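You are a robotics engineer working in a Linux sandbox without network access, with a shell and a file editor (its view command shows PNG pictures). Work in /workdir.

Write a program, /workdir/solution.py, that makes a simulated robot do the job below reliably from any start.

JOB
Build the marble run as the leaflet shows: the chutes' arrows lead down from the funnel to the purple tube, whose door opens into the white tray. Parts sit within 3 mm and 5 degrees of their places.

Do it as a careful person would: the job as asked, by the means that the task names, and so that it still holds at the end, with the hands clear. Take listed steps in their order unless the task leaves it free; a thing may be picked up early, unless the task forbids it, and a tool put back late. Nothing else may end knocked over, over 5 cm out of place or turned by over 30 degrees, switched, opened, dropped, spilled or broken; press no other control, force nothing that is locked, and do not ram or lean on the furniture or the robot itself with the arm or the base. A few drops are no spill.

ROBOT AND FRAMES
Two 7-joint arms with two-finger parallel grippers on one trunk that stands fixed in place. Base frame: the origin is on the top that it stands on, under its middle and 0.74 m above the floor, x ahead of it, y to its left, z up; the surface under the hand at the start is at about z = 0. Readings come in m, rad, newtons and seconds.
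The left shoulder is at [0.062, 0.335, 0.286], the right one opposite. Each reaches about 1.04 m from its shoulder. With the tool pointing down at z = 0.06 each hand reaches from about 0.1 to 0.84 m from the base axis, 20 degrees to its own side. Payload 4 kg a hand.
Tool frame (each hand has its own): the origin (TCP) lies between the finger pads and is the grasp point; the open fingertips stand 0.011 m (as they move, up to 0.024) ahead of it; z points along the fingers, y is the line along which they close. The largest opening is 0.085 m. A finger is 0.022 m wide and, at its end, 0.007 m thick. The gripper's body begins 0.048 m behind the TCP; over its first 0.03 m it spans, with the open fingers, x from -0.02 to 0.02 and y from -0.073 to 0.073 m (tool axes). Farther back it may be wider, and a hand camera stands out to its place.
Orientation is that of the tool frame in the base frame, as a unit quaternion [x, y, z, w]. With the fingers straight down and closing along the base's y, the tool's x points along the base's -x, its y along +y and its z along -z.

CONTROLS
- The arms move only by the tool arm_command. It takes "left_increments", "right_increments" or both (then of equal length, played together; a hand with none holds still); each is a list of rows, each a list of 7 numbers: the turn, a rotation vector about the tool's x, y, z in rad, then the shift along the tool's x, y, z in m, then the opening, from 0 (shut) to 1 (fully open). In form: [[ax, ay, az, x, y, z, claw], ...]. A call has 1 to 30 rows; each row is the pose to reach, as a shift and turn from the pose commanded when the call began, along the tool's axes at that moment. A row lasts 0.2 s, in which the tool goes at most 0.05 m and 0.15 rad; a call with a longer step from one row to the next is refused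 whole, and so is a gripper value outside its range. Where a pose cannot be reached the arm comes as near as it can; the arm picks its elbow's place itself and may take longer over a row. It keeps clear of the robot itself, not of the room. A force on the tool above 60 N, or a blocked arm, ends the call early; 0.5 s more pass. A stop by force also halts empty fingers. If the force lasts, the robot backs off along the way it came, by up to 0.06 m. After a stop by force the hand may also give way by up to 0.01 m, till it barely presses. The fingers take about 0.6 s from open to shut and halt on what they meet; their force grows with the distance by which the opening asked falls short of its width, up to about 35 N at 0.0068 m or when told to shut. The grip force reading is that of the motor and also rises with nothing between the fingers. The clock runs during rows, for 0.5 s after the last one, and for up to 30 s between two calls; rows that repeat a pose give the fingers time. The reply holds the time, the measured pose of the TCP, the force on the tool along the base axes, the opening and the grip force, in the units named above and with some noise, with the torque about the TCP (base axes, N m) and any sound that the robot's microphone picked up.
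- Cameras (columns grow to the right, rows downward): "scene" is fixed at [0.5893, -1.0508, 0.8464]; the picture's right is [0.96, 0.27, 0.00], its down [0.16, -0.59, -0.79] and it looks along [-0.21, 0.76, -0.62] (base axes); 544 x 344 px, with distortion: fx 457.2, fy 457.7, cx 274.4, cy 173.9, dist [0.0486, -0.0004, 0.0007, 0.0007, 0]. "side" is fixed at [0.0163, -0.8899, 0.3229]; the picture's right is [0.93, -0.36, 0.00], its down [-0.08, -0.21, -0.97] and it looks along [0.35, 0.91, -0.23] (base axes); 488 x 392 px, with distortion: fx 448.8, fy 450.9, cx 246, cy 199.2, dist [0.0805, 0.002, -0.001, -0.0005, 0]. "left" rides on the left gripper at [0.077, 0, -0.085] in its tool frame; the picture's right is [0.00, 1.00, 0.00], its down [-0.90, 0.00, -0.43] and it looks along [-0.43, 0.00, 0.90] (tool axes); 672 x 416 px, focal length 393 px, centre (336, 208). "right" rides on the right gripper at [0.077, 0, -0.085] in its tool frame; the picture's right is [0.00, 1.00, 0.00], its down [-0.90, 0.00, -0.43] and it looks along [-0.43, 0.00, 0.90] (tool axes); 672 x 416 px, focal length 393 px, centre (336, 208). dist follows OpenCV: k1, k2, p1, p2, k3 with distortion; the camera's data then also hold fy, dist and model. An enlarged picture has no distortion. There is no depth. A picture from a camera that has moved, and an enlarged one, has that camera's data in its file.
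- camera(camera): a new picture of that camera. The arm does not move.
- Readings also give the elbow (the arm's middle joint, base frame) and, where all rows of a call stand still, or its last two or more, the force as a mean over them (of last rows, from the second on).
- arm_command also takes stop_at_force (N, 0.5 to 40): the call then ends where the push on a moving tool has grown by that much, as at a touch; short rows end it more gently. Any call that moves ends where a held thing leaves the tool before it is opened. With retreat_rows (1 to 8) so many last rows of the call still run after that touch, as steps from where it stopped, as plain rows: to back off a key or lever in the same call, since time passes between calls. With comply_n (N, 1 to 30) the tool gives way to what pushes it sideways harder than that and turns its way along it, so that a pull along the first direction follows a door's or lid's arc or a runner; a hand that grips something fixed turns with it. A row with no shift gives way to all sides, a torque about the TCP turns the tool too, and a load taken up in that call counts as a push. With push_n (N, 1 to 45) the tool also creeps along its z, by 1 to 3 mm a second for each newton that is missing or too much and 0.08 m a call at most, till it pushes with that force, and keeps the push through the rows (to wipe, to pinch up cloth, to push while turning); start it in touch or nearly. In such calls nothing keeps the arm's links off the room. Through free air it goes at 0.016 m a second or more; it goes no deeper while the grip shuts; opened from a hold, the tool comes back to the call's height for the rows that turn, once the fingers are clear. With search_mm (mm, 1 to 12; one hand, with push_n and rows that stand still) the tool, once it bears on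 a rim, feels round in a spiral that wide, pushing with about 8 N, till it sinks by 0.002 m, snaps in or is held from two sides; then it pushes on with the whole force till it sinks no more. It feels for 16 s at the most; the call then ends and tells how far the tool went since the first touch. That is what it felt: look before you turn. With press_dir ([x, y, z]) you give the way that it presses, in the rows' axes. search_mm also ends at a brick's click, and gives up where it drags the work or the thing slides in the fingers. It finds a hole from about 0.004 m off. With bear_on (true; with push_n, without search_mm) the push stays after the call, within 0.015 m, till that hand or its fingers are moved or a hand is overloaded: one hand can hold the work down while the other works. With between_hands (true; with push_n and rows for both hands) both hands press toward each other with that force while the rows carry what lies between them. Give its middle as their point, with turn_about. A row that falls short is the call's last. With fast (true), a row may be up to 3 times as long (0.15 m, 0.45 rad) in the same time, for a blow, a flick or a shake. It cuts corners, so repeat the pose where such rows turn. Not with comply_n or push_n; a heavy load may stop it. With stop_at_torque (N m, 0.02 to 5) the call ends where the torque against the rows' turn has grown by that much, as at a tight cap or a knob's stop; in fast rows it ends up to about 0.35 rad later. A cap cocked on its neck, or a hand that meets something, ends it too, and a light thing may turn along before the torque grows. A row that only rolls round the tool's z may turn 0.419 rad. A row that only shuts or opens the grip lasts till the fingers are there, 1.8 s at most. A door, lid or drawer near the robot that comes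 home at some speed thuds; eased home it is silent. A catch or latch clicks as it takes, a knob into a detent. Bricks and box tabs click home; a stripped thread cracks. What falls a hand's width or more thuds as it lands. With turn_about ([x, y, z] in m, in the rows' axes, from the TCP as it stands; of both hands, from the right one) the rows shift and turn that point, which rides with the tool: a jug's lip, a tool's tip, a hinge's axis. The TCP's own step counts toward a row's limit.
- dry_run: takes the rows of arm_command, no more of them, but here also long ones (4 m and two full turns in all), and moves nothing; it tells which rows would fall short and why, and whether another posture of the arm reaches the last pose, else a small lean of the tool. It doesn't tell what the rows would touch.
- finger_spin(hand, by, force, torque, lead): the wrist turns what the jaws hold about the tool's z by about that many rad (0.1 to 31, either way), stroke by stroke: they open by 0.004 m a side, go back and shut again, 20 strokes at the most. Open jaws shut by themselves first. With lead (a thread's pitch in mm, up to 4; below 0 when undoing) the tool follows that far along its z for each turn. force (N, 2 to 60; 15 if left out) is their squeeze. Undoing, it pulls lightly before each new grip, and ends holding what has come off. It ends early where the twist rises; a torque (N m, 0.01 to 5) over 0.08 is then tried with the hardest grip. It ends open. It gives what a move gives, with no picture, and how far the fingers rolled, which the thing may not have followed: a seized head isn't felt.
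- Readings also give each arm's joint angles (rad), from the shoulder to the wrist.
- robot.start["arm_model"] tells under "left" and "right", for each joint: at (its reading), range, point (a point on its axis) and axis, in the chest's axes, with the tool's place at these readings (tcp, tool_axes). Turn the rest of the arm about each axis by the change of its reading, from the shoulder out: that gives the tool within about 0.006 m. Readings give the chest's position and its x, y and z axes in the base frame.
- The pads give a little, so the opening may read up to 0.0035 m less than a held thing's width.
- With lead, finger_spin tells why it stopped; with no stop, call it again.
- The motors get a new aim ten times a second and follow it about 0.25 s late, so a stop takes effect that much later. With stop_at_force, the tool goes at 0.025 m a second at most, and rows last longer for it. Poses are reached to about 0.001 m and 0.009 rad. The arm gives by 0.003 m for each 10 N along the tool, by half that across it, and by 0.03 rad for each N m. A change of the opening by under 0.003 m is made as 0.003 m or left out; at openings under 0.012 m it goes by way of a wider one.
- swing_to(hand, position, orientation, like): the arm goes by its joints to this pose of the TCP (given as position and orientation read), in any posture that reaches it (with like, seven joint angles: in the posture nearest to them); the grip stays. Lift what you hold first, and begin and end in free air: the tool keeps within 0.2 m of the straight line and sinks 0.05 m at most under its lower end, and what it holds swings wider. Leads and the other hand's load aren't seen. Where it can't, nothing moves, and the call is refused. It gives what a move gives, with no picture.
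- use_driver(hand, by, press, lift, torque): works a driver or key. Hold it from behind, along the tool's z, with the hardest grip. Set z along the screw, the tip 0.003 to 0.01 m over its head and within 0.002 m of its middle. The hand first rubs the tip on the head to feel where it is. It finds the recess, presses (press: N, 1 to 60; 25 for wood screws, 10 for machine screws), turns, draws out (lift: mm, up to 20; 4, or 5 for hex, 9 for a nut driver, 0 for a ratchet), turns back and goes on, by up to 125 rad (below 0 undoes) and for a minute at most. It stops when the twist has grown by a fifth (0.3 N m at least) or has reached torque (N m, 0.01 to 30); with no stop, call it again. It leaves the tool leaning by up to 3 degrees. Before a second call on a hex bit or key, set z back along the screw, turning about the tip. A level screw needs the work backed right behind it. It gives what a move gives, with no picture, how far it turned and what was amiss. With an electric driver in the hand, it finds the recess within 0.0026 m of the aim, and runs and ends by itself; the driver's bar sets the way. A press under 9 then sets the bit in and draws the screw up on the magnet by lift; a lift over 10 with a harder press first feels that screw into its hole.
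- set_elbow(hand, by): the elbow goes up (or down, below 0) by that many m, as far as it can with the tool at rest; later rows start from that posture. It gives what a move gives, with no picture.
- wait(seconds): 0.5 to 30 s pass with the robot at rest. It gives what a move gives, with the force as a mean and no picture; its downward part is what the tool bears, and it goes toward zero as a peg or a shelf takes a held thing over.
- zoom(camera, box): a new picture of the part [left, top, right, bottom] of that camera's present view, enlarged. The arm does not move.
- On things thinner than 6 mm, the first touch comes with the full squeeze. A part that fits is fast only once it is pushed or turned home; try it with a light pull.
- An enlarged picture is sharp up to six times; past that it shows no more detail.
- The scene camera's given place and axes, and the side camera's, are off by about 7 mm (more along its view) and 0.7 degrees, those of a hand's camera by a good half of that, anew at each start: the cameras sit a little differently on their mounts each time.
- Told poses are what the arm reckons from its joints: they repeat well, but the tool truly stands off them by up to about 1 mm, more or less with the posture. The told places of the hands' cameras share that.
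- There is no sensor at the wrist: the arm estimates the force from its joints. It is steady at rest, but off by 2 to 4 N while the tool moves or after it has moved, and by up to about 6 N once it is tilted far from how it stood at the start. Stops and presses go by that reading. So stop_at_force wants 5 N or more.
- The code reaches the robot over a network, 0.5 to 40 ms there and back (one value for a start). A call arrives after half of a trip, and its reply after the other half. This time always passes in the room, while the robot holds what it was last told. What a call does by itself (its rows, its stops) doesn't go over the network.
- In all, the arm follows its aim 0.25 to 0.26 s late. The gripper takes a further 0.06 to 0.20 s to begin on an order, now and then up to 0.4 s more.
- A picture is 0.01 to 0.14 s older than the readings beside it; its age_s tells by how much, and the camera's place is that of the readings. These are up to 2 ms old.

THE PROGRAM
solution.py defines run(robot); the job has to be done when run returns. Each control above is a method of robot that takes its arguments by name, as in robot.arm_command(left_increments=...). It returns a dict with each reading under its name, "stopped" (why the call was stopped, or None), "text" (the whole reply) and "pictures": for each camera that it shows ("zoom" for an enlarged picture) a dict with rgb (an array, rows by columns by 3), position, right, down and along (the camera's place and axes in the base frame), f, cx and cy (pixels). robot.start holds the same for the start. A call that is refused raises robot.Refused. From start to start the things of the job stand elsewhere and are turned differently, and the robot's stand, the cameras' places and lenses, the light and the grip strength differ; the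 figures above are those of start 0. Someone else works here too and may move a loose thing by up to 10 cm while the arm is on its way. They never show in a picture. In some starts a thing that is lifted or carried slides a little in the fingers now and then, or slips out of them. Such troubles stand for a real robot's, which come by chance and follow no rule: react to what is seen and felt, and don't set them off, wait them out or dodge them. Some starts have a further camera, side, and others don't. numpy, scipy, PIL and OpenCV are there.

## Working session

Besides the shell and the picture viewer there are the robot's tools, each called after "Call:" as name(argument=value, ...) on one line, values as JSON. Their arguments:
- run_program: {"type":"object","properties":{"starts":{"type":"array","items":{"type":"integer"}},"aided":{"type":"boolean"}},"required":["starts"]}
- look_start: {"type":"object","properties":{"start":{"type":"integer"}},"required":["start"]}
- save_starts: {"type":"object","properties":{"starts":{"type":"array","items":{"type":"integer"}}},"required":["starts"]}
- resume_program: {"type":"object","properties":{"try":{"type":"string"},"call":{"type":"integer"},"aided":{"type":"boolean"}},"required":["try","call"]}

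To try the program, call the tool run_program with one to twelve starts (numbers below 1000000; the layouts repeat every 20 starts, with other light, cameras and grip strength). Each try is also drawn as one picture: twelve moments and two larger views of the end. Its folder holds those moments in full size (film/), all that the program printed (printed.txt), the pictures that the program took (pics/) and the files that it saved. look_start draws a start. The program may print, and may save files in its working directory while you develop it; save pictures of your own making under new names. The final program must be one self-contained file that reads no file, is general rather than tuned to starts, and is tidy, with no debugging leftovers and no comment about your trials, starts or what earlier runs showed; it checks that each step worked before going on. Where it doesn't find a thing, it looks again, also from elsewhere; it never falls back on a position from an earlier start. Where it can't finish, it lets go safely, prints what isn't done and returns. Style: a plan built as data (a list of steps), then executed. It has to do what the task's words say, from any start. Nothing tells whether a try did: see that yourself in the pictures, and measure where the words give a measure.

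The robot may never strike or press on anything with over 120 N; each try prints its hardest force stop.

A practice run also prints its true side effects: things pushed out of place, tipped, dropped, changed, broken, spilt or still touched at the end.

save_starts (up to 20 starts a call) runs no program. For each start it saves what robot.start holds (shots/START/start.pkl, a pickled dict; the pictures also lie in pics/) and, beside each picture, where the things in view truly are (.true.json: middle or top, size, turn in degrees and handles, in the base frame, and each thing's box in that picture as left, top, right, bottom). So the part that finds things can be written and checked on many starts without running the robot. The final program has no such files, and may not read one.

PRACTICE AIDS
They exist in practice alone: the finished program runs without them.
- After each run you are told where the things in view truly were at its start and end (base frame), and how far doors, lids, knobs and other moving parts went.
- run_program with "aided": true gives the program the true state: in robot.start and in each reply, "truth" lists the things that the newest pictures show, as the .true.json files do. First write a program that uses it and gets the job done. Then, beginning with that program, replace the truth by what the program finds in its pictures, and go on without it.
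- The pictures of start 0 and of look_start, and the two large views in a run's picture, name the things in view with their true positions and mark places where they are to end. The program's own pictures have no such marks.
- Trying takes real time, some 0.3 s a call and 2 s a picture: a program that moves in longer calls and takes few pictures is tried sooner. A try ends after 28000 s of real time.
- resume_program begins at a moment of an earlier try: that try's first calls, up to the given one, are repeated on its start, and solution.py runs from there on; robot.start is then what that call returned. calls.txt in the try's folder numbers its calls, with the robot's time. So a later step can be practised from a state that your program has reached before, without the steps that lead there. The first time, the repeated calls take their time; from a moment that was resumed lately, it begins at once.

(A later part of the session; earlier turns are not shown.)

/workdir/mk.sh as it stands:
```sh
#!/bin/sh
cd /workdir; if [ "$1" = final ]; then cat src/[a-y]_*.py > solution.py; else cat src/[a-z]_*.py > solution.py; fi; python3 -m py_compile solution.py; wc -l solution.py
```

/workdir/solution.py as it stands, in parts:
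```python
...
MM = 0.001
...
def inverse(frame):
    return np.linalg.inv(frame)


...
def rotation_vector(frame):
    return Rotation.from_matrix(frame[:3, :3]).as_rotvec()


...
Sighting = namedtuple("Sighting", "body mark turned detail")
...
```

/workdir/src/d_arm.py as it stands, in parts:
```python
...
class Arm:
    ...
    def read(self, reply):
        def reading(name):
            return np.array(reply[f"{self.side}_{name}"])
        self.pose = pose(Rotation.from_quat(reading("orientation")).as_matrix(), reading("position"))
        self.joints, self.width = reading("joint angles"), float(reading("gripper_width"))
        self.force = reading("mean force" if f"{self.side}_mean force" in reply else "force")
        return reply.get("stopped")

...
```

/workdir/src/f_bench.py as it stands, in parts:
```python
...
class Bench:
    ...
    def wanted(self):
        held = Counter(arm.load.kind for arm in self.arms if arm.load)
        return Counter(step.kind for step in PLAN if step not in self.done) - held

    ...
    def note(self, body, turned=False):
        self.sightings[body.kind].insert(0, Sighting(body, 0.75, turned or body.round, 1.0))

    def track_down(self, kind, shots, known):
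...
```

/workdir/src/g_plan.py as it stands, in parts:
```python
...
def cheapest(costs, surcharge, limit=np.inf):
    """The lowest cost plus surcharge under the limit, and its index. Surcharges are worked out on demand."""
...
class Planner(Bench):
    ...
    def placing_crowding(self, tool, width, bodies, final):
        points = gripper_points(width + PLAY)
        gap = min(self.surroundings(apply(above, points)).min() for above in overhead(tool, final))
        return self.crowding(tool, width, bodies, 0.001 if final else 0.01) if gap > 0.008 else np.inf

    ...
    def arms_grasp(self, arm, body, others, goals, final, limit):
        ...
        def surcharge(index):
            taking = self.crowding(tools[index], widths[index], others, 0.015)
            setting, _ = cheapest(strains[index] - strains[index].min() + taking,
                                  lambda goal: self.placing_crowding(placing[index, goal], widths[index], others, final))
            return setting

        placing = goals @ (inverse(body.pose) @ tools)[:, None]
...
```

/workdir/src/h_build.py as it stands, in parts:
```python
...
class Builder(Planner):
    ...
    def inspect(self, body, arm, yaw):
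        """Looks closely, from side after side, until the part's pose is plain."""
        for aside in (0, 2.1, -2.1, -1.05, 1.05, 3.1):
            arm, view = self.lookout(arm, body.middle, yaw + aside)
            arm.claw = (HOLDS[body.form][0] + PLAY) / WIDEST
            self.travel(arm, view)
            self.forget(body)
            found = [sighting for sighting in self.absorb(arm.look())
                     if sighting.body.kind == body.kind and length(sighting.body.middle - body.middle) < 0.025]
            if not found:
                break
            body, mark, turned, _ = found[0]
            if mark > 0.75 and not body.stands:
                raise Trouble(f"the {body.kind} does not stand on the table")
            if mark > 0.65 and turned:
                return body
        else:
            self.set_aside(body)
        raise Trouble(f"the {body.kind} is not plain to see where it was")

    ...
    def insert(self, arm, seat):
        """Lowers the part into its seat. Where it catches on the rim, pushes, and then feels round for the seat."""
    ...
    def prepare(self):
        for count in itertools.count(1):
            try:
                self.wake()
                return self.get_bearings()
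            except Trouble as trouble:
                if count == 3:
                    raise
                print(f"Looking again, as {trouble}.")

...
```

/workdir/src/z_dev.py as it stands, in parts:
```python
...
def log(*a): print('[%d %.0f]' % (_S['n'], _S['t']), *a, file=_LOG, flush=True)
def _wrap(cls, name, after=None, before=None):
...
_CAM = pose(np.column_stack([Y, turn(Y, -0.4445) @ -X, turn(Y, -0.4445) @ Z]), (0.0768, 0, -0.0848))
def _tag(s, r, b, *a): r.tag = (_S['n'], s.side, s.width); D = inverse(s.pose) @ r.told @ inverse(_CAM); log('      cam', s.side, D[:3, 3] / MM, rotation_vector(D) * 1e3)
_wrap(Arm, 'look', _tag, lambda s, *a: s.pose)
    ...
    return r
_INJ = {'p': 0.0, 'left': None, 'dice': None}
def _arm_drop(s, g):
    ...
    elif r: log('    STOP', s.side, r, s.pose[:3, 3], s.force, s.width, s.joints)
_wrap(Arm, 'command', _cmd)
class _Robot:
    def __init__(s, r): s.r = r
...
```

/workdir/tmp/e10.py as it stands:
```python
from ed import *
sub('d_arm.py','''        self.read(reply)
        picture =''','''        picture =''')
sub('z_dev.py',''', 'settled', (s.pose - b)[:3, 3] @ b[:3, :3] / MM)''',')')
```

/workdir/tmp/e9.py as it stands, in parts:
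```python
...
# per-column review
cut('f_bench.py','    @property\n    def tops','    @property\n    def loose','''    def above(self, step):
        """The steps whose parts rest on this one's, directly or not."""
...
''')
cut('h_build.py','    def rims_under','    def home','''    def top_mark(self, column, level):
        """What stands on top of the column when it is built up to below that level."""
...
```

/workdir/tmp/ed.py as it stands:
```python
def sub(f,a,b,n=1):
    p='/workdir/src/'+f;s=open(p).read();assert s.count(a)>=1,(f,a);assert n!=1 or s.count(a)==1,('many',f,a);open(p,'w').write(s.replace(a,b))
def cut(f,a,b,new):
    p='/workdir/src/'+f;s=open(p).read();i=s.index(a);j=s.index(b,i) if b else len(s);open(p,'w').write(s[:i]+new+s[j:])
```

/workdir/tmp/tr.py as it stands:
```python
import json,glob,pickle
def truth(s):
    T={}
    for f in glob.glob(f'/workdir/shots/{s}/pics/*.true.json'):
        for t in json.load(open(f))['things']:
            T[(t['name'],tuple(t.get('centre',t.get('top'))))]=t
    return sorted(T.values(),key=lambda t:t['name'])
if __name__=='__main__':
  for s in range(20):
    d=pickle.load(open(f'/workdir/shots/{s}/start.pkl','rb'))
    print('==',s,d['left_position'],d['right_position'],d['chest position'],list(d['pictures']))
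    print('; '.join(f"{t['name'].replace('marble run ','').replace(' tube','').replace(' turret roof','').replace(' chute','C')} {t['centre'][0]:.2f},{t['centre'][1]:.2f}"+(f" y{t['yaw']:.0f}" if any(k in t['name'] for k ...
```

View /workdir/tmp/a.png

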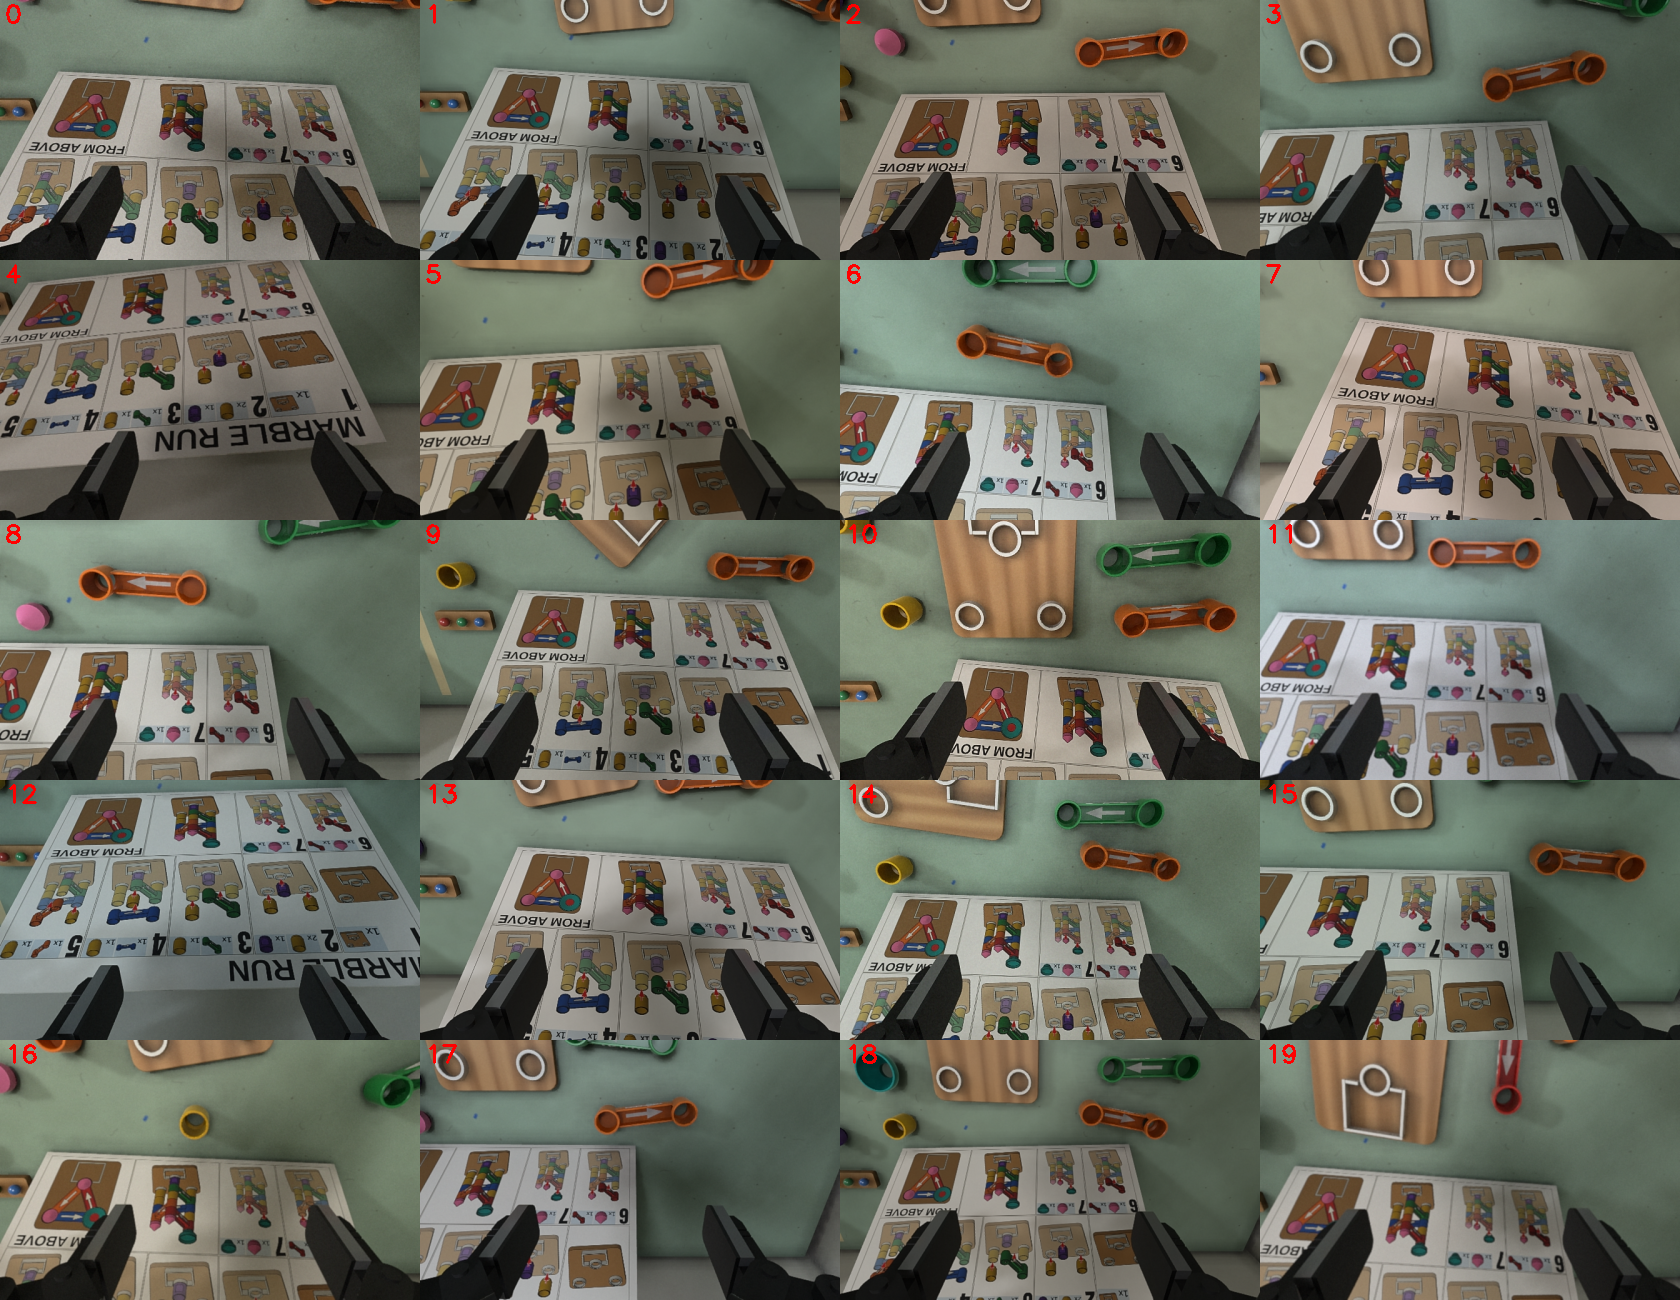

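```bash
cd /workdir && rm -rf tmp/src_025 && cp -r src tmp/src_025 && cd tmp && cat > e11.py <<'E'
from ed import *
sub('f_bench.py','''        self.sightings[body.kind].insert(0, Sighting(body, 0.75, turned or body.round, 1.0))
''','''        sightings = [Sighting(body, 0.75, turned or body.round, 1.0), *self.sightings[body.kind]]
        self.sightings[body.kind] = sightings[:self.wanted[body.kind]]
''')
sub('h_build.py','''            if mark > 0.65 and turned:''','''            if mark > 0.65 and turned and body.stands:''')
sub('d_arm.py','''        self.force = reading("mean force" if f"{self.side}_mean force" in reply else "force")
''','')
sub('z_dev.py','''_wrap(Arm, 'command', _cmd)''','''_wrap(Arm, 'command', _cmd)
_wrap(Arm, 'read', lambda s, r, b, o: setattr(s, 'force', np.array(o.get(s.side + '_mean force', o[s.side + '_force']))))''')
sub('z_dev.py','''; D = inverse(s.pose) @ r.told @ inverse(_CAM); log('      cam', s.side, D[:3, 3] / MM, rotation_vector(D) * 1e3)''','')
sub('h_build.py','''            except Trouble as trouble:
                print(f"Trying again''','''            except (Trouble, ValueError) as trouble:
                print(f"Trying again''')
sub('h_build.py','''    except Trouble as trouble:
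        print(f"Giving up''','''    except Exception as trouble:
        print(f"Giving up''')
E
python3 e11.py && cd .. && ./mk.sh final && awk 'length>120{print FILENAME": "FNR": "length}' src/[a-h]*.py; python3 - <<'E'
import ast,re,collections
src=open('solution.py').read(); t=ast.parse(src)
uses=collections.Counter()
for n in ast.walk(t):
    if isinstance(n,ast.Name) and isinstance(n.ctx,ast.Load): uses[n.id]+=1
    if isinstance(n,ast.Attribute) and isinstance(n.ctx,ast.Load): uses[n.attr]+=1
for n in ast.walk(t):
    if isinstance(n,(ast.FunctionDef,ast.ClassDef)) and not uses[n.name] and not n.name.startswith('__'): print('unused def',n.name)
    if isinstance(n,ast.Attribute) and isinstance(n.ctx,ast.Store) and not uses[n.attr]: print('unused attr',n.attr)
    if isinstance(n,(ast.Import,ast.ImportFrom)):
        for a in n.names:
            if not uses[a.asname or a.name]: print('unused import',a.name)
    if isinstance(n,ast.FunctionDef):
        loads={m.id for m in ast.walk(n) if isinstance(m,ast.Name) and isinstance(m.ctx,ast.Load)}
        for m in ast.walk(n):
            if isinstance(m,ast.Name) and isinstance(m.ctx,ast.Store) and m.id not in loads and m.id!='_': print('unused local',n.name,m.id)
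        for a in n.args.args:
            if a.arg not in loads and a.arg!='self': print('unused arg',n.name,a.arg)
for n in t.body:
    if isinstance(n,ast.Assign):
        for m in ast.walk(n):
            if isinstance(m,ast.Name) and isinstance(m.ctx,ast.Store) and not uses[m.id]: print('unused const',m.id)
for m in re.finditer(r'\n{4,}',src): print('blank run at',src[:m.start()].count('\n')+1)
for m in re.finditer(r'[^\n]\n{1,2}# -----',src): print('short gap at',src[:m.start()].count('\n')+1)
print(repr(src[-80:]))
E
```

```text
1935 solution.py
src/g_plan.py: 139: 121
unused def run
short gap at 18
'   if len(builder.done) == len(PLAN):\n        print("The marble run is built.")\n'
```

```bash
cd /workdir/tmp && cat > e12.py <<'E'
from ed import *
sub('g_plan.py','''            setting, _ = cheapest(strains[index] - strains[index].min() + taking,
                                  lambda goal: self.placing_crowding(placing[index, goal], widths[index], others, final))
            return setting
''','''            return cheapest(strains[index] - strains[index].min() + taking,
                            lambda goal: self.placing_crowding(placing[index, goal], widths[index], others, final))[0]
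''')
sub('z_dev.py',"_INJ = {'p': 0.0,","_INJ = {'p': 0.3,")
E
python3 e12.py && cd .. && ./mk.sh && awk 'length>120{print FILENAME": "FNR": "length}' src/[a-h]*.py; timeout 550 python3 -u tmp/fake.py 3 p=0 2>&1 | cut -c1-400 | tail -5
```

```text
2024 solution.py
Trying again, as a part does not sit as it should.
The marble run is built.
END [('blu', 0, 70, 112), ('gre', -28, 23, 76), ('ora', 27, 23, 148), ('pin', 55, 70, 181), ('pin', 0, -25, 217), ('pur', 0, -25, 40), ('red', -28, 23, 184), ('tea', -55, 70, 217), ('yel', 55, 70, 40), ('yel', 0, -25, 112), ('yel', -55, 70, 148), ('yel', 55, 70, 76), ('yel', -55, 70, 40)]
```

```bash
cd /workdir && grep -n "near" tmp/fake.py | cut -c1-220; grep -E -B12 -A6 "TROUBLE" tmp/fk3/log.txt | cut -c1-150 | head -60
```

```text
55:        rest=[o for o in s.things if o is not b];loc=inverse(s.base.pose)@b.pose;ends=apply(loc,b.shape.axes);near=[BASE.axes[length((BASE.axes-e)[:,:2]).argmin()] for e in ends]
56:        if b.lean<.2 and length((ends-near)[:,:2]).max()<.003:
57:            p=apply(s.base.pose,near[0]);z=max([.018]+[o.pose[2,3]+.036 for o in rest if o.form!='base' and length((apply(o.pose,o.shape.axes)-p)[:,:2]).min()<.004])
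59:                yaw=heading(near[-1]-near[0]) if b.form=='chute' else heading(loc[:,0]);s.placed+=1
61:                b.pose=s.base.pose@pose(turn(Z,yaw),np.mean(near,0)+Z*z)
67:            c=apply(s.base.pose,(0,.02,0)) if s.dice.random()<float(OPT.get('near',.7)) else b.middle*(1,1,0)
[161 179]     fit purple tube d(tool) [-0.02 -0.01 -6.02] r [-0.   -0.04  0.18] sup 0.94
[161 179]     fit purple tube d(tool) [-0.    0.   -0.03] r [ 0.   -0.05 -0.01] sup 0.94
[161 179]     fit purple tube d(tool) [-0.04 -0.01 -2.98] r [-0.   -0.05  0.11] sup 0.94
[161 179]     fit purple tube d(tool) [-0.92 -0.23 -3.69] r [-0.    0.75  1.56] sup 0.70
[161 179]     fit purple tube d(tool) [-2.29 -0.41 -3.27] r [-0.01  1.89  3.23] sup 0.61
[161 179]     fit purple tube d(tool) [-4.61 -0.57 -2.92] r [-0.01 -0.67  4.16] sup 0.38
[161 179]     fit purple tube d(tool) [-7.11 -0.75 -3.03] r [ 0.04 -5.02  4.49] sup 0.25
[161 179]     fit purple tube d(tool) [ 0.01  0.01 -0.01] r [ 0.   -0.   -0.17] sup 0.94
[161 179]     best 0.94 0.66 0.56 0.34 0.17 purple tube [ 486.1 -144.7   77.2] yaw -171.3 lean 0.1
[161 179]   load [ 0.08 -0.05 39.32] [ 0.12 -0.  ] 
[165 183] PUT purple tube [ 486.1 -144.5   22. ] yaw -179.9 lean 0.0 tilt 0
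[165 183] ASIDE purple tube [378.1  70.8  40. ] yaw -175.0 lean 0.0 True
[165 183] TROUBLE advance a part does not sit as it should
[165 183] RECOVER
[180 197]     fit wooden base d(tool) [ 1.66 -0.82 -1.99] r [ 0.29 -0.   -0.95] sup 0.44
[180 197]     fit wooden base d(tool) [ 1.62  0.58 -2.26] r [ 0.2   0.   -0.97] sup 0.37
[180 197]     fit wooden base d(tool) [ 1.66 -0.79 -1.76] r [ 0.31  0.   -1.01] sup 0.43
[180 197]     fit wooden base d(tool) [ 1.52 -0.89 -1.  ] r [ 0.29 -0.   -0.95] sup 1.00
[180 197]     fit wooden base d(tool) [ 1.36 -0.9  -0.9 ] r [ 0.33  0.   -1.06] sup 1.00
```

```bash
cd /workdir && sed -n 58,62p tmp/fake.py | cut -c1-260; grep -E "DOOR|=====|INSERT|ASIDE" tmp/fk3/log.txt | cut -c1-150 | head -20
```

```text
            if b.pose[2,3]-z<.012 or s.dice.random()<.4:
                yaw=heading(near[-1]-near[0]) if b.form=='chute' else heading(loc[:,0]);s.placed+=1
                if b.shape is EXIT and OPT.pop('door',0): yaw+=.12
                b.pose=s.base.pose@pose(turn(Z,yaw),np.mean(near,0)+Z*z)
                if s.placed==int(OPT.get('twist',0)): e=next(o for o in s.things if o.shape is EXIT);e.pose=e.spun(.12).pose
[43 47] ===== Step(kind='purple tube', level=0, columns=('tray',))
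[65 80]   INSERT [-0.01  0.    2.  ]
[74 89]   DOOR 2.8
[74 89] ===== Step(kind='yellow tube', level=0, columns=('left',))
[89 105]   INSERT [-0. -0.  2.]
[95 109] ===== Step(kind='yellow tube', level=0, columns=('right',))
[110 122]   INSERT [ 0. -0.  2.]
[116 126] ===== Step(kind='green chute', level=1, columns=('left', 'tray'))
[134 149]   INSERT [-0. -0.  2.]
[143 159]   DOOR 3.4
[154 170] ASIDE green chute [423.2 102.4  76. ] yaw -145.0 lean 0.0 True
[165 183] ASIDE purple tube [378.1  70.8  40. ] yaw -175.0 lean 0.0 True
[188 203] ===== Step(kind='purple tube', level=0, columns=('tray',))
[203 219]   INSERT [-0.01  0.    2.  ]
[212 228]   DOOR 0.9
[212 228] ===== Step(kind='green chute', level=1, columns=('left', 'tray'))
[228 253]   INSERT [-0.01  0.    2.  ]
[236 258]   DOOR 2.3
[236 258] ===== Step(kind='yellow tube', level=1, columns=('right',))
[251 274]   INSERT [-0. -0.  2.]
```

```bash
cd /workdir && grep -H DOOR runs/02[1-5]*/log.txt | awk '{split($1,a,"/"); s[a[2]]=s[a[2]]" "$NF} END{for(k in s) print k, s[k]}' | sort; grep -n "'p':" solution.py | cut -c1-80
```

```text
021_start120  2.4 0.1
021_start121  1.6 0.9
021_start123  0.4 0.1
021_start125  2.1 1.8 1.5 0.8 7.6 5.8
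021_start128  0.4 0.4
021_start130  1.7 0.2
022_start1000  0.1 0.6
022_start1001  0.5 0.4
022_start1002  1.6 0.1
022_start1005  1.8 2.3
022_start1006  2.2 0.2
022_start1009  1.9 1.0
022_start1015  0.4 0.3
022_start17  1.8 1.6 0.2
025_start1001  1.3 0.3
025_start22  0.9 1.5
1992:_INJ = {'p': 0.3, 'left': None, 'dice': None}
```

Call:
run_program(starts=[120,125,143,151,154,158])

```text
start 120: the program ran to its end; ended at 1193 s after 661 calls; force stops 0; side effects: none; picture: runs/026_start120/film.png
truly, at the start (base frame, m): marble run base middle [0.354, -0.013, 0.015], turned -96.0 degrees; purple exit tube middle [0.337, -0.223, 0.022], turned 144.0 degrees; yellow tube middle [0.283, -0.387, 0.022], turned 30.0 degrees; yellow tube middle [0.247, -0.245, 0.022], turned 3.0 degrees; yellow tube middle [0.292, -0.314, 0.022], turned 137.0 degrees; yellow tube middle [0.183, -0.36, 0.022], turned -132.0 degrees; yellow tube middle [0.429, -0.398, 0.022], turned -126.0 degrees; green chute middle [0.365, 0.195, 0.022], turned -77.0 degrees; blue chute middle [0.136, 0.105, 0.022], turned -79.0 degrees; orange chute middle [0.443, 0.214, 0.022], turned 88.0 degrees; red chute middle [0.124, -0.13, 0.022], turned -45.0 degrees; teal funnel middle [0.508, -0.338, 0.019], turned -16.0 degrees; pink turret roof middle [0.401, -0.284, 0.019], turned 21.0 degrees; pink turret roof middle [0.438, -0.223, 0.019], turned -100.0 degrees; marble run leaflet middle [0.654, -0.004, 0.133], turned -93.0 degrees; jupiter ball middle [0.421, -0.475, 0.052], turned -170.0 degrees
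truly, at the end (base frame, m): marble run base middle [0.357, -0.014, 0.015], turned -97.0 degrees; purple exit tube middle [0.333, -0.011, 0.04], turned 171.0 degrees; yellow tube middle [0.333, -0.011, 0.112], turned 68.0 degrees; yellow tube middle [0.434, 0.032, 0.04], turned -92.0 degrees; yellow tube middle [0.42, -0.077, 0.04], turned 159.0 degrees; yellow tube middle [0.434, 0.032, 0.148], turned -79.0 degrees; yellow tube middle [0.42, -0.077, 0.076], turned -88.0 degrees; green chute middle [0.383, 0.011, 0.076], turned -157.0 degrees; blue chute middle [0.427, -0.022, 0.112], turned 83.0 degrees; orange chute middle [0.377, -0.044, 0.148], turned -37.0 degrees; red chute middle [0.383, 0.01, 0.184], turned -157.0 degrees; teal funnel middle [0.434, 0.032, 0.217], turned 21.0 degrees; pink turret roof middle [0.332, -0.011, 0.217], turned 59.0 degrees; pink turret roof middle [0.42, -0.077, 0.181], turned -92.0 degrees; jupiter ball middle [0.421, -0.475, 0.052], turned -170.0 degrees; venus ball middle [0.423, -0.537, 0.038], turned 110.0 degrees
Trying again, as a part does not sit as it should.
Trying again, as the purple tube is not plain to see where it lay.
Trying again, as a part does not sit as it should.
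The marble run is built.

start 125: the program ran to its end; ended at 640 s after 382 calls; force stops 0; side effects: none; picture: runs/026_start125/film.png
truly, at the start (base frame, m): marble run base middle [0.286, 0.147, 0.015], turned -92.0 degrees; purple exit tube middle [0.251, -0.162, 0.022], turned 22.0 degrees; yellow tube middle [0.211, 0.292, 0.022], turned -44.0 degrees; yellow tube middle [0.117, 0.009, 0.022], turned 76.0 degrees; yellow tube middle [0.309, 0.019, 0.022], turned -175.0 degrees; yellow tube middle [0.204, -0.086, 0.022], turned 38.0 degrees; yellow tube middle [0.47, -0.198, 0.022], turned -107.0 degrees; green chute middle [0.312, 0.387, 0.022], turned -102.0 degrees; blue chute middle [0.168, 0.41, 0.022], turned -105.0 degrees; orange chute middle [0.393, 0.36, 0.022], turned 100.0 degrees; red chute middle [0.094, 0.133, 0.022], turned -89.0 degrees; teal funnel middle [0.095, -0.22, 0.019], turned -144.0 degrees; pink turret roof middle [0.377, -0.058, 0.019], turned 148.0 degrees; pink turret roof middle [0.247, -0.012, 0.019], turned -148.0 degrees; marble run leaflet middle [0.594, 0.198, 0.133], turned -87.0 degrees; blue marble middle [0.558, -0.13, 0.017], turned 90.0 degrees
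truly, at the end (base frame, m): marble run base middle [0.286, 0.147, 0.015], turned -92.0 degrees; purple exit tube middle [0.262, 0.148, 0.04], turned 177.0 degrees; yellow tube middle [0.262, 0.148, 0.112], turned -46.0 degrees; yellow tube middle [0.359, 0.199, 0.148], turned 118.0 degrees; yellow tube middle [0.359, 0.199, 0.04], turned -148.0 degrees; yellow tube middle [0.354, 0.09, 0.04], turned 66.0 degrees; yellow tube middle [0.354, 0.09, 0.076], turned -64.0 degrees; green chute middle [0.31, 0.174, 0.076], turned -152.0 degrees; blue chute middle [0.357, 0.144, 0.112], turned 88.0 degrees; orange chute middle [0.308, 0.119, 0.148], turned -32.0 degrees; red chute middle [0.31, 0.173, 0.184], turned -153.0 degrees; teal funnel middle [0.359, 0.198, 0.217], turned -147.0 degrees; pink turret roof middle [0.355, 0.089, 0.181], turned 161.0 degrees; pink turret roof middle [0.262, 0.148, 0.217], turned -136.0 degrees; solar system leaflet middle [0.607, -0.58, 0.133], turned -90.0 degrees; venus ball middle [0.373, -0.387, 0.038], turned 110.0 degrees
The marble run is built.

start 143: the program ran to its end; ended at 1481 s after 733 calls; force stops 0; side effects: none; picture: runs/026_start143/film.png
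truly, at the start (base frame, m): marble run base middle [0.403, 0.073, 0.015], turned -85.0 degrees; purple exit tube middle [0.414, -0.21, 0.022], turned 9.0 degrees; yellow tube middle [0.53, -0.104, 0.022], turned 79.0 degrees; yellow tube middle [0.252, -0.185, 0.022], turned -93.0 degrees; yellow tube middle [0.393, -0.271, 0.022], turned -94.0 degrees; yellow tube middle [0.311, -0.188, 0.022], turned -13.0 degrees; yellow tube middle [0.304, -0.105, 0.022], turned -158.0 degrees; green chute middle [0.402, 0.35, 0.022], turned 80.0 degrees; blue chute middle [0.182, 0.104, 0.022], turned -86.0 degrees; orange chute middle [0.498, 0.301, 0.022], turned 102.0 degrees; red chute middle [0.201, 0.286, 0.022], turned -96.0 degrees; teal funnel middle [0.126, -0.219, 0.019], turned -4.0 degrees; pink turret roof middle [0.383, -0.114, 0.019], turned 88.0 degrees; pink turret roof middle [0.542, -0.274, 0.019], turned -95.0 degrees; jupiter ball middle [0.421, -0.375, 0.052], turned -170.0 degrees; blue marble middle [0.608, -0.18, 0.017], turned 90.0 degrees
truly, at the end (base frame, m): marble run base middle [0.403, 0.073, 0.015], turned -85.0 degrees; purple exit tube middle [0.378, 0.071, 0.04], turned -175.0 degrees; yellow tube middle [0.477, 0.024, 0.04], turned 80.0 degrees; yellow tube middle [0.478, 0.024, 0.076], turned -59.0 degrees; yellow tube middle [0.378, 0.07, 0.112], turned -59.0 degrees; yellow tube middle [0.469, 0.133, 0.148], turned 17.0 degrees; yellow tube middle [0.469, 0.133, 0.04], turned -123.0 degrees; green chute middle [0.423, 0.102, 0.076], turned -145.0 degrees; blue chute middle [0.473, 0.079, 0.112], turned 95.0 degrees; orange chute middle [0.428, 0.047, 0.148], turned -25.0 degrees; red chute middle [0.424, 0.102, 0.184], turned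 -145.0 degrees; teal funnel middle [0.126, -0.219, 0.019], turned -4.0 degrees; pink turret roof middle [0.478, 0.024, 0.181], turned 108.0 degrees; pink turret roof middle [0.644, -0.246, 0.018], turned -90.0 degrees; jupiter ball middle [0.421, -0.375, 0.052], turned -170.0 degrees; venus ball middle [0.423, -0.437, 0.038], turned 110.0 degrees
Trying again, as a part does not sit as it should.
Trying again, as the right arm stopped on its way: the held thing left the tool.
Trying again, as the pink roof does not stand on the table.
Trying again, as no hand can take the pink roof where it is.
Trying again, as no hand can take the pink roof where it is.
Trying again, as no hand can take the pink roof where it is.
Trying again, as no hand can take the pink roof where it is.
Trying again, as no hand can take the pink roof where it is.
Trying again, as no hand can take the pink roof where it is.
Trying again, as no hand can take the pink roof where it is.
Trying again, as no hand can take the pink roof where it is.
Trying again, as no hand can take the pink roof where it is.
Trying again, as no hand can take the pink roof where it is.
Trying again, as no hand can take the pink roof where it is.
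Trying again, as no hand can take the pink roof where it is.
Trying again, as no hand can take the pink roof where it is.
Giving up, as the pink roof has been tried too often.
Not done: the pink roof on level 6, over the tray socket.
Not done: the teal funnel on level 6, over the left socket.

start 151: the program ran to its end; ended at 1271 s after 719 calls; force stops 0; side effects: none; picture: runs/026_start151/film.png
truly, at the start (base frame, m): marble run base middle [0.358, 0.158, 0.015], turned -91.0 degrees; purple exit tube middle [0.491, -0.165, 0.022], turned -2.0 degrees; yellow tube middle [0.308, -0.059, 0.022], turned -100.0 degrees; yellow tube middle [0.372, -0.018, 0.022], turned -104.0 degrees; yellow tube middle [0.204, 0.029, 0.022], turned 31.0 degrees; yellow tube middle [0.408, -0.124, 0.022], turned 151.0 degrees; yellow tube middle [0.299, -0.159, 0.022], turned -22.0 degrees; green chute middle [0.363, 0.367, 0.022], turned -96.0 degrees; blue chute middle [0.238, 0.359, 0.022], turned -148.0 degrees; orange chute middle [0.453, 0.339, 0.022], turned 89.0 degrees; red chute middle [0.193, 0.471, 0.022], turned 166.0 degrees; teal funnel middle [0.133, -0.087, 0.019], turned -98.0 degrees; pink turret roof middle [0.374, -0.193, 0.019], turned 46.0 degrees; pink turret roof middle [0.184, 0.163, 0.019], turned 100.0 degrees; jupiter ball middle [0.421, -0.275, 0.052], turned -170.0 degrees; planet ring middle [0.348, -0.277, 0.034], turned 90.0 degrees
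truly, at the end (base frame, m): marble run base middle [0.358, 0.158, 0.015], turned -91.0 degrees; purple exit tube middle [0.332, 0.158, 0.04], turned 179.0 degrees; yellow tube middle [0.427, 0.102, 0.076], turned -74.0 degrees; yellow tube middle [0.429, 0.212, 0.04], turned -105.0 degrees; yellow tube middle [0.429, 0.212, 0.148], turned 75.0 degrees; yellow tube middle [0.427, 0.102, 0.04], turned 166.0 degrees; yellow tube middle [0.332, 0.159, 0.112], turned 7.0 degrees; green chute middle [0.381, 0.185, 0.076], turned -151.0 degrees; blue chute middle [0.428, 0.156, 0.112], turned 89.0 degrees; orange chute middle [0.379, 0.13, 0.148], turned -32.0 degrees; red chute middle [0.381, 0.185, 0.184], turned -151.0 degrees; teal funnel middle [0.429, 0.212, 0.217], turned -40.0 degrees; pink turret roof middle [0.426, 0.101, 0.181], turned 78.0 degrees; pink turret roof middle [0.333, 0.159, 0.217], turned 79.0 degrees; sun ball middle [0.35, -0.721, 0.063], turned 30.0 degrees; saturn ball middle [0.423, -0.723, 0.048], turned 150.0 degrees
Trying again, as the right arm stopped on its way: the held thing left the tool.
Trying again, as the left arm stopped on its way: the held thing left the tool.
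The marble run is built.

start 154: the program ran to its end; ended at 1861 s after 996 calls; force stops 0; side effects: none; picture: runs/026_start154/film.png
truly, at the start (base frame, m): marble run base middle [0.335, -0.027, 0.015], turned 172.0 degrees; purple exit tube middle [0.192, -0.198, 0.022], turned -99.0 degrees; yellow tube middle [0.474, -0.099, 0.022], turned 59.0 degrees; yellow tube middle [0.195, 0.138, 0.022], turned 166.0 degrees; yellow tube middle [0.476, -0.264, 0.022], turned 56.0 degrees; yellow tube middle [0.39, -0.261, 0.022], turned -152.0 degrees; yellow tube middle [0.181, -0.337, 0.022], turned -144.0 degrees; green chute middle [0.392, 0.216, 0.022], turned -89.0 degrees; blue chute middle [0.211, 0.346, 0.022], turned 57.0 degrees; orange chute middle [0.459, 0.256, 0.022], turned 81.0 degrees; red chute middle [0.311, 0.262, 0.022], turned 91.0 degrees; teal funnel middle [0.106, -0.203, 0.019], turned -113.0 degrees; pink turret roof middle [0.32, -0.207, 0.019], turned -43.0 degrees; pink turret roof middle [0.542, -0.287, 0.019], turned -151.0 degrees; marble run leaflet middle [0.624, 0.08, 0.133], turned -92.0 degrees; jupiter ball middle [0.421, -0.425, 0.052], turned -170.0 degrees
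truly, at the end (base frame, m): marble run base middle [0.335, -0.027, 0.015], turned 172.0 degrees; purple exit tube middle [0.338, -0.002, 0.04], turned 82.0 degrees; yellow tube middle [0.379, -0.105, 0.04], turned 60.0 degrees; yellow tube middle [0.338, -0.003, 0.112], turned 142.0 degrees; yellow tube middle [0.271, -0.089, 0.076], turned 93.0 degrees; yellow tube middle [0.271, -0.089, 0.04], turned 127.0 degrees; yellow tube middle [0.379, -0.105, 0.148], turned 93.0 degrees; green chute middle [0.359, -0.053, 0.076], turned 112.0 degrees; blue chute middle [0.325, -0.097, 0.112], turned -8.0 degrees; orange chute middle [0.304, -0.046, 0.148], turned -128.0 degrees; red chute middle [0.359, -0.054, 0.184], turned 112.0 degrees; teal funnel middle [0.379, -0.105, 0.217], turned -34.0 degrees; pink turret roof middle [0.271, -0.089, 0.181], turned 5.0 degrees; pink turret roof middle [0.338, -0.003, 0.217], turned 71.0 degrees; jupiter ball middle [0.421, -0.425, 0.052], turned -170.0 degrees; venus ball middle [0.423, -0.487, 0.038], turned 110.0 degrees
Trying again, as the purple tube is no longer where it was.
Trying again, as the left arm stopped on its way: the held thing left the tool.
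Trying again, as a part does not sit as it should.
Trying again, as the left arm stopped on its way: the held thing left the tool.
Trying again, as the left arm stopped on its way: the held thing left the tool.
Trying again, as a part does not sit as it should.
Trying again, as the pink roof is not plain to see where it lay.
Trying again, as the pink roof does not stand on the table.
The marble run is built.

start 158: the program ran to its end; ended at 842 s after 485 calls; force stops 0; side effects: none; picture: runs/026_start158/film.png
truly, at the start (base frame, m): marble run base middle [0.35, -0.025, 0.015], turned -92.0 degrees; purple exit tube middle [0.518, -0.307, 0.022], turned 27.0 degrees; yellow tube middle [0.412, -0.297, 0.022], turned 180.0 degrees; yellow tube middle [0.173, -0.198, 0.022], turned 127.0 degrees; yellow tube middle [0.261, -0.246, 0.022], turned 131.0 degrees; yellow tube middle [0.494, -0.176, 0.022], turned 4.0 degrees; yellow tube middle [0.327, -0.207, 0.022], turned -90.0 degrees; green chute middle [0.399, 0.226, 0.022], turned -88.0 degrees; blue chute middle [0.131, 0.083, 0.022], turned -141.0 degrees; orange chute middle [0.479, 0.199, 0.022], turned 78.0 degrees; red chute middle [0.32, 0.163, 0.022], turned -79.0 degrees; teal funnel middle [0.408, -0.186, 0.019], turned -122.0 degrees; pink turret roof middle [0.162, -0.087, 0.019], turned -151.0 degrees; pink turret roof middle [0.337, -0.356, 0.019], turned -149.0 degrees; marble run leaflet middle [0.633, 0.017, 0.133], turned -88.0 degrees; jupiter ball middle [0.421, -0.475, 0.052], turned -170.0 degrees
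truly, at the end (base frame, m): marble run base middle [0.35, -0.024, 0.015], turned -92.0 degrees; purple exit tube middle [0.325, -0.024, 0.04], turned 177.0 degrees; yellow tube middle [0.419, -0.081, 0.04], turned -151.0 degrees; yellow tube middle [0.421, 0.029, 0.148], turned 171.0 degrees; yellow tube middle [0.325, -0.024, 0.112], turned 144.0 degrees; yellow tube middle [0.422, 0.029, 0.04], turned 32.0 degrees; yellow tube middle [0.419, -0.081, 0.076], turned -76.0 degrees; green chute middle [0.373, 0.003, 0.076], turned -151.0 degrees; blue chute middle [0.42, -0.026, 0.112], turned 89.0 degrees; orange chute middle [0.372, -0.053, 0.148], turned -31.0 degrees; red chute middle [0.373, 0.002, 0.184], turned -151.0 degrees; teal funnel middle [0.421, 0.029, 0.217], turned -94.0 degrees; pink turret roof middle [0.42, -0.081, 0.181], turned -122.0 degrees; pink turret roof middle [0.325, -0.024, 0.217], turned -119.0 degrees; jupiter ball middle [0.421, -0.475, 0.052], turned -170.0 degrees; venus ball middle [0.423, -0.537, 0.038], turned 110.0 degrees
Trying again, as a part does not sit as it should.
Trying again, as the right arm stopped on its way: the held thing left the tool.
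The marble run is built.
```

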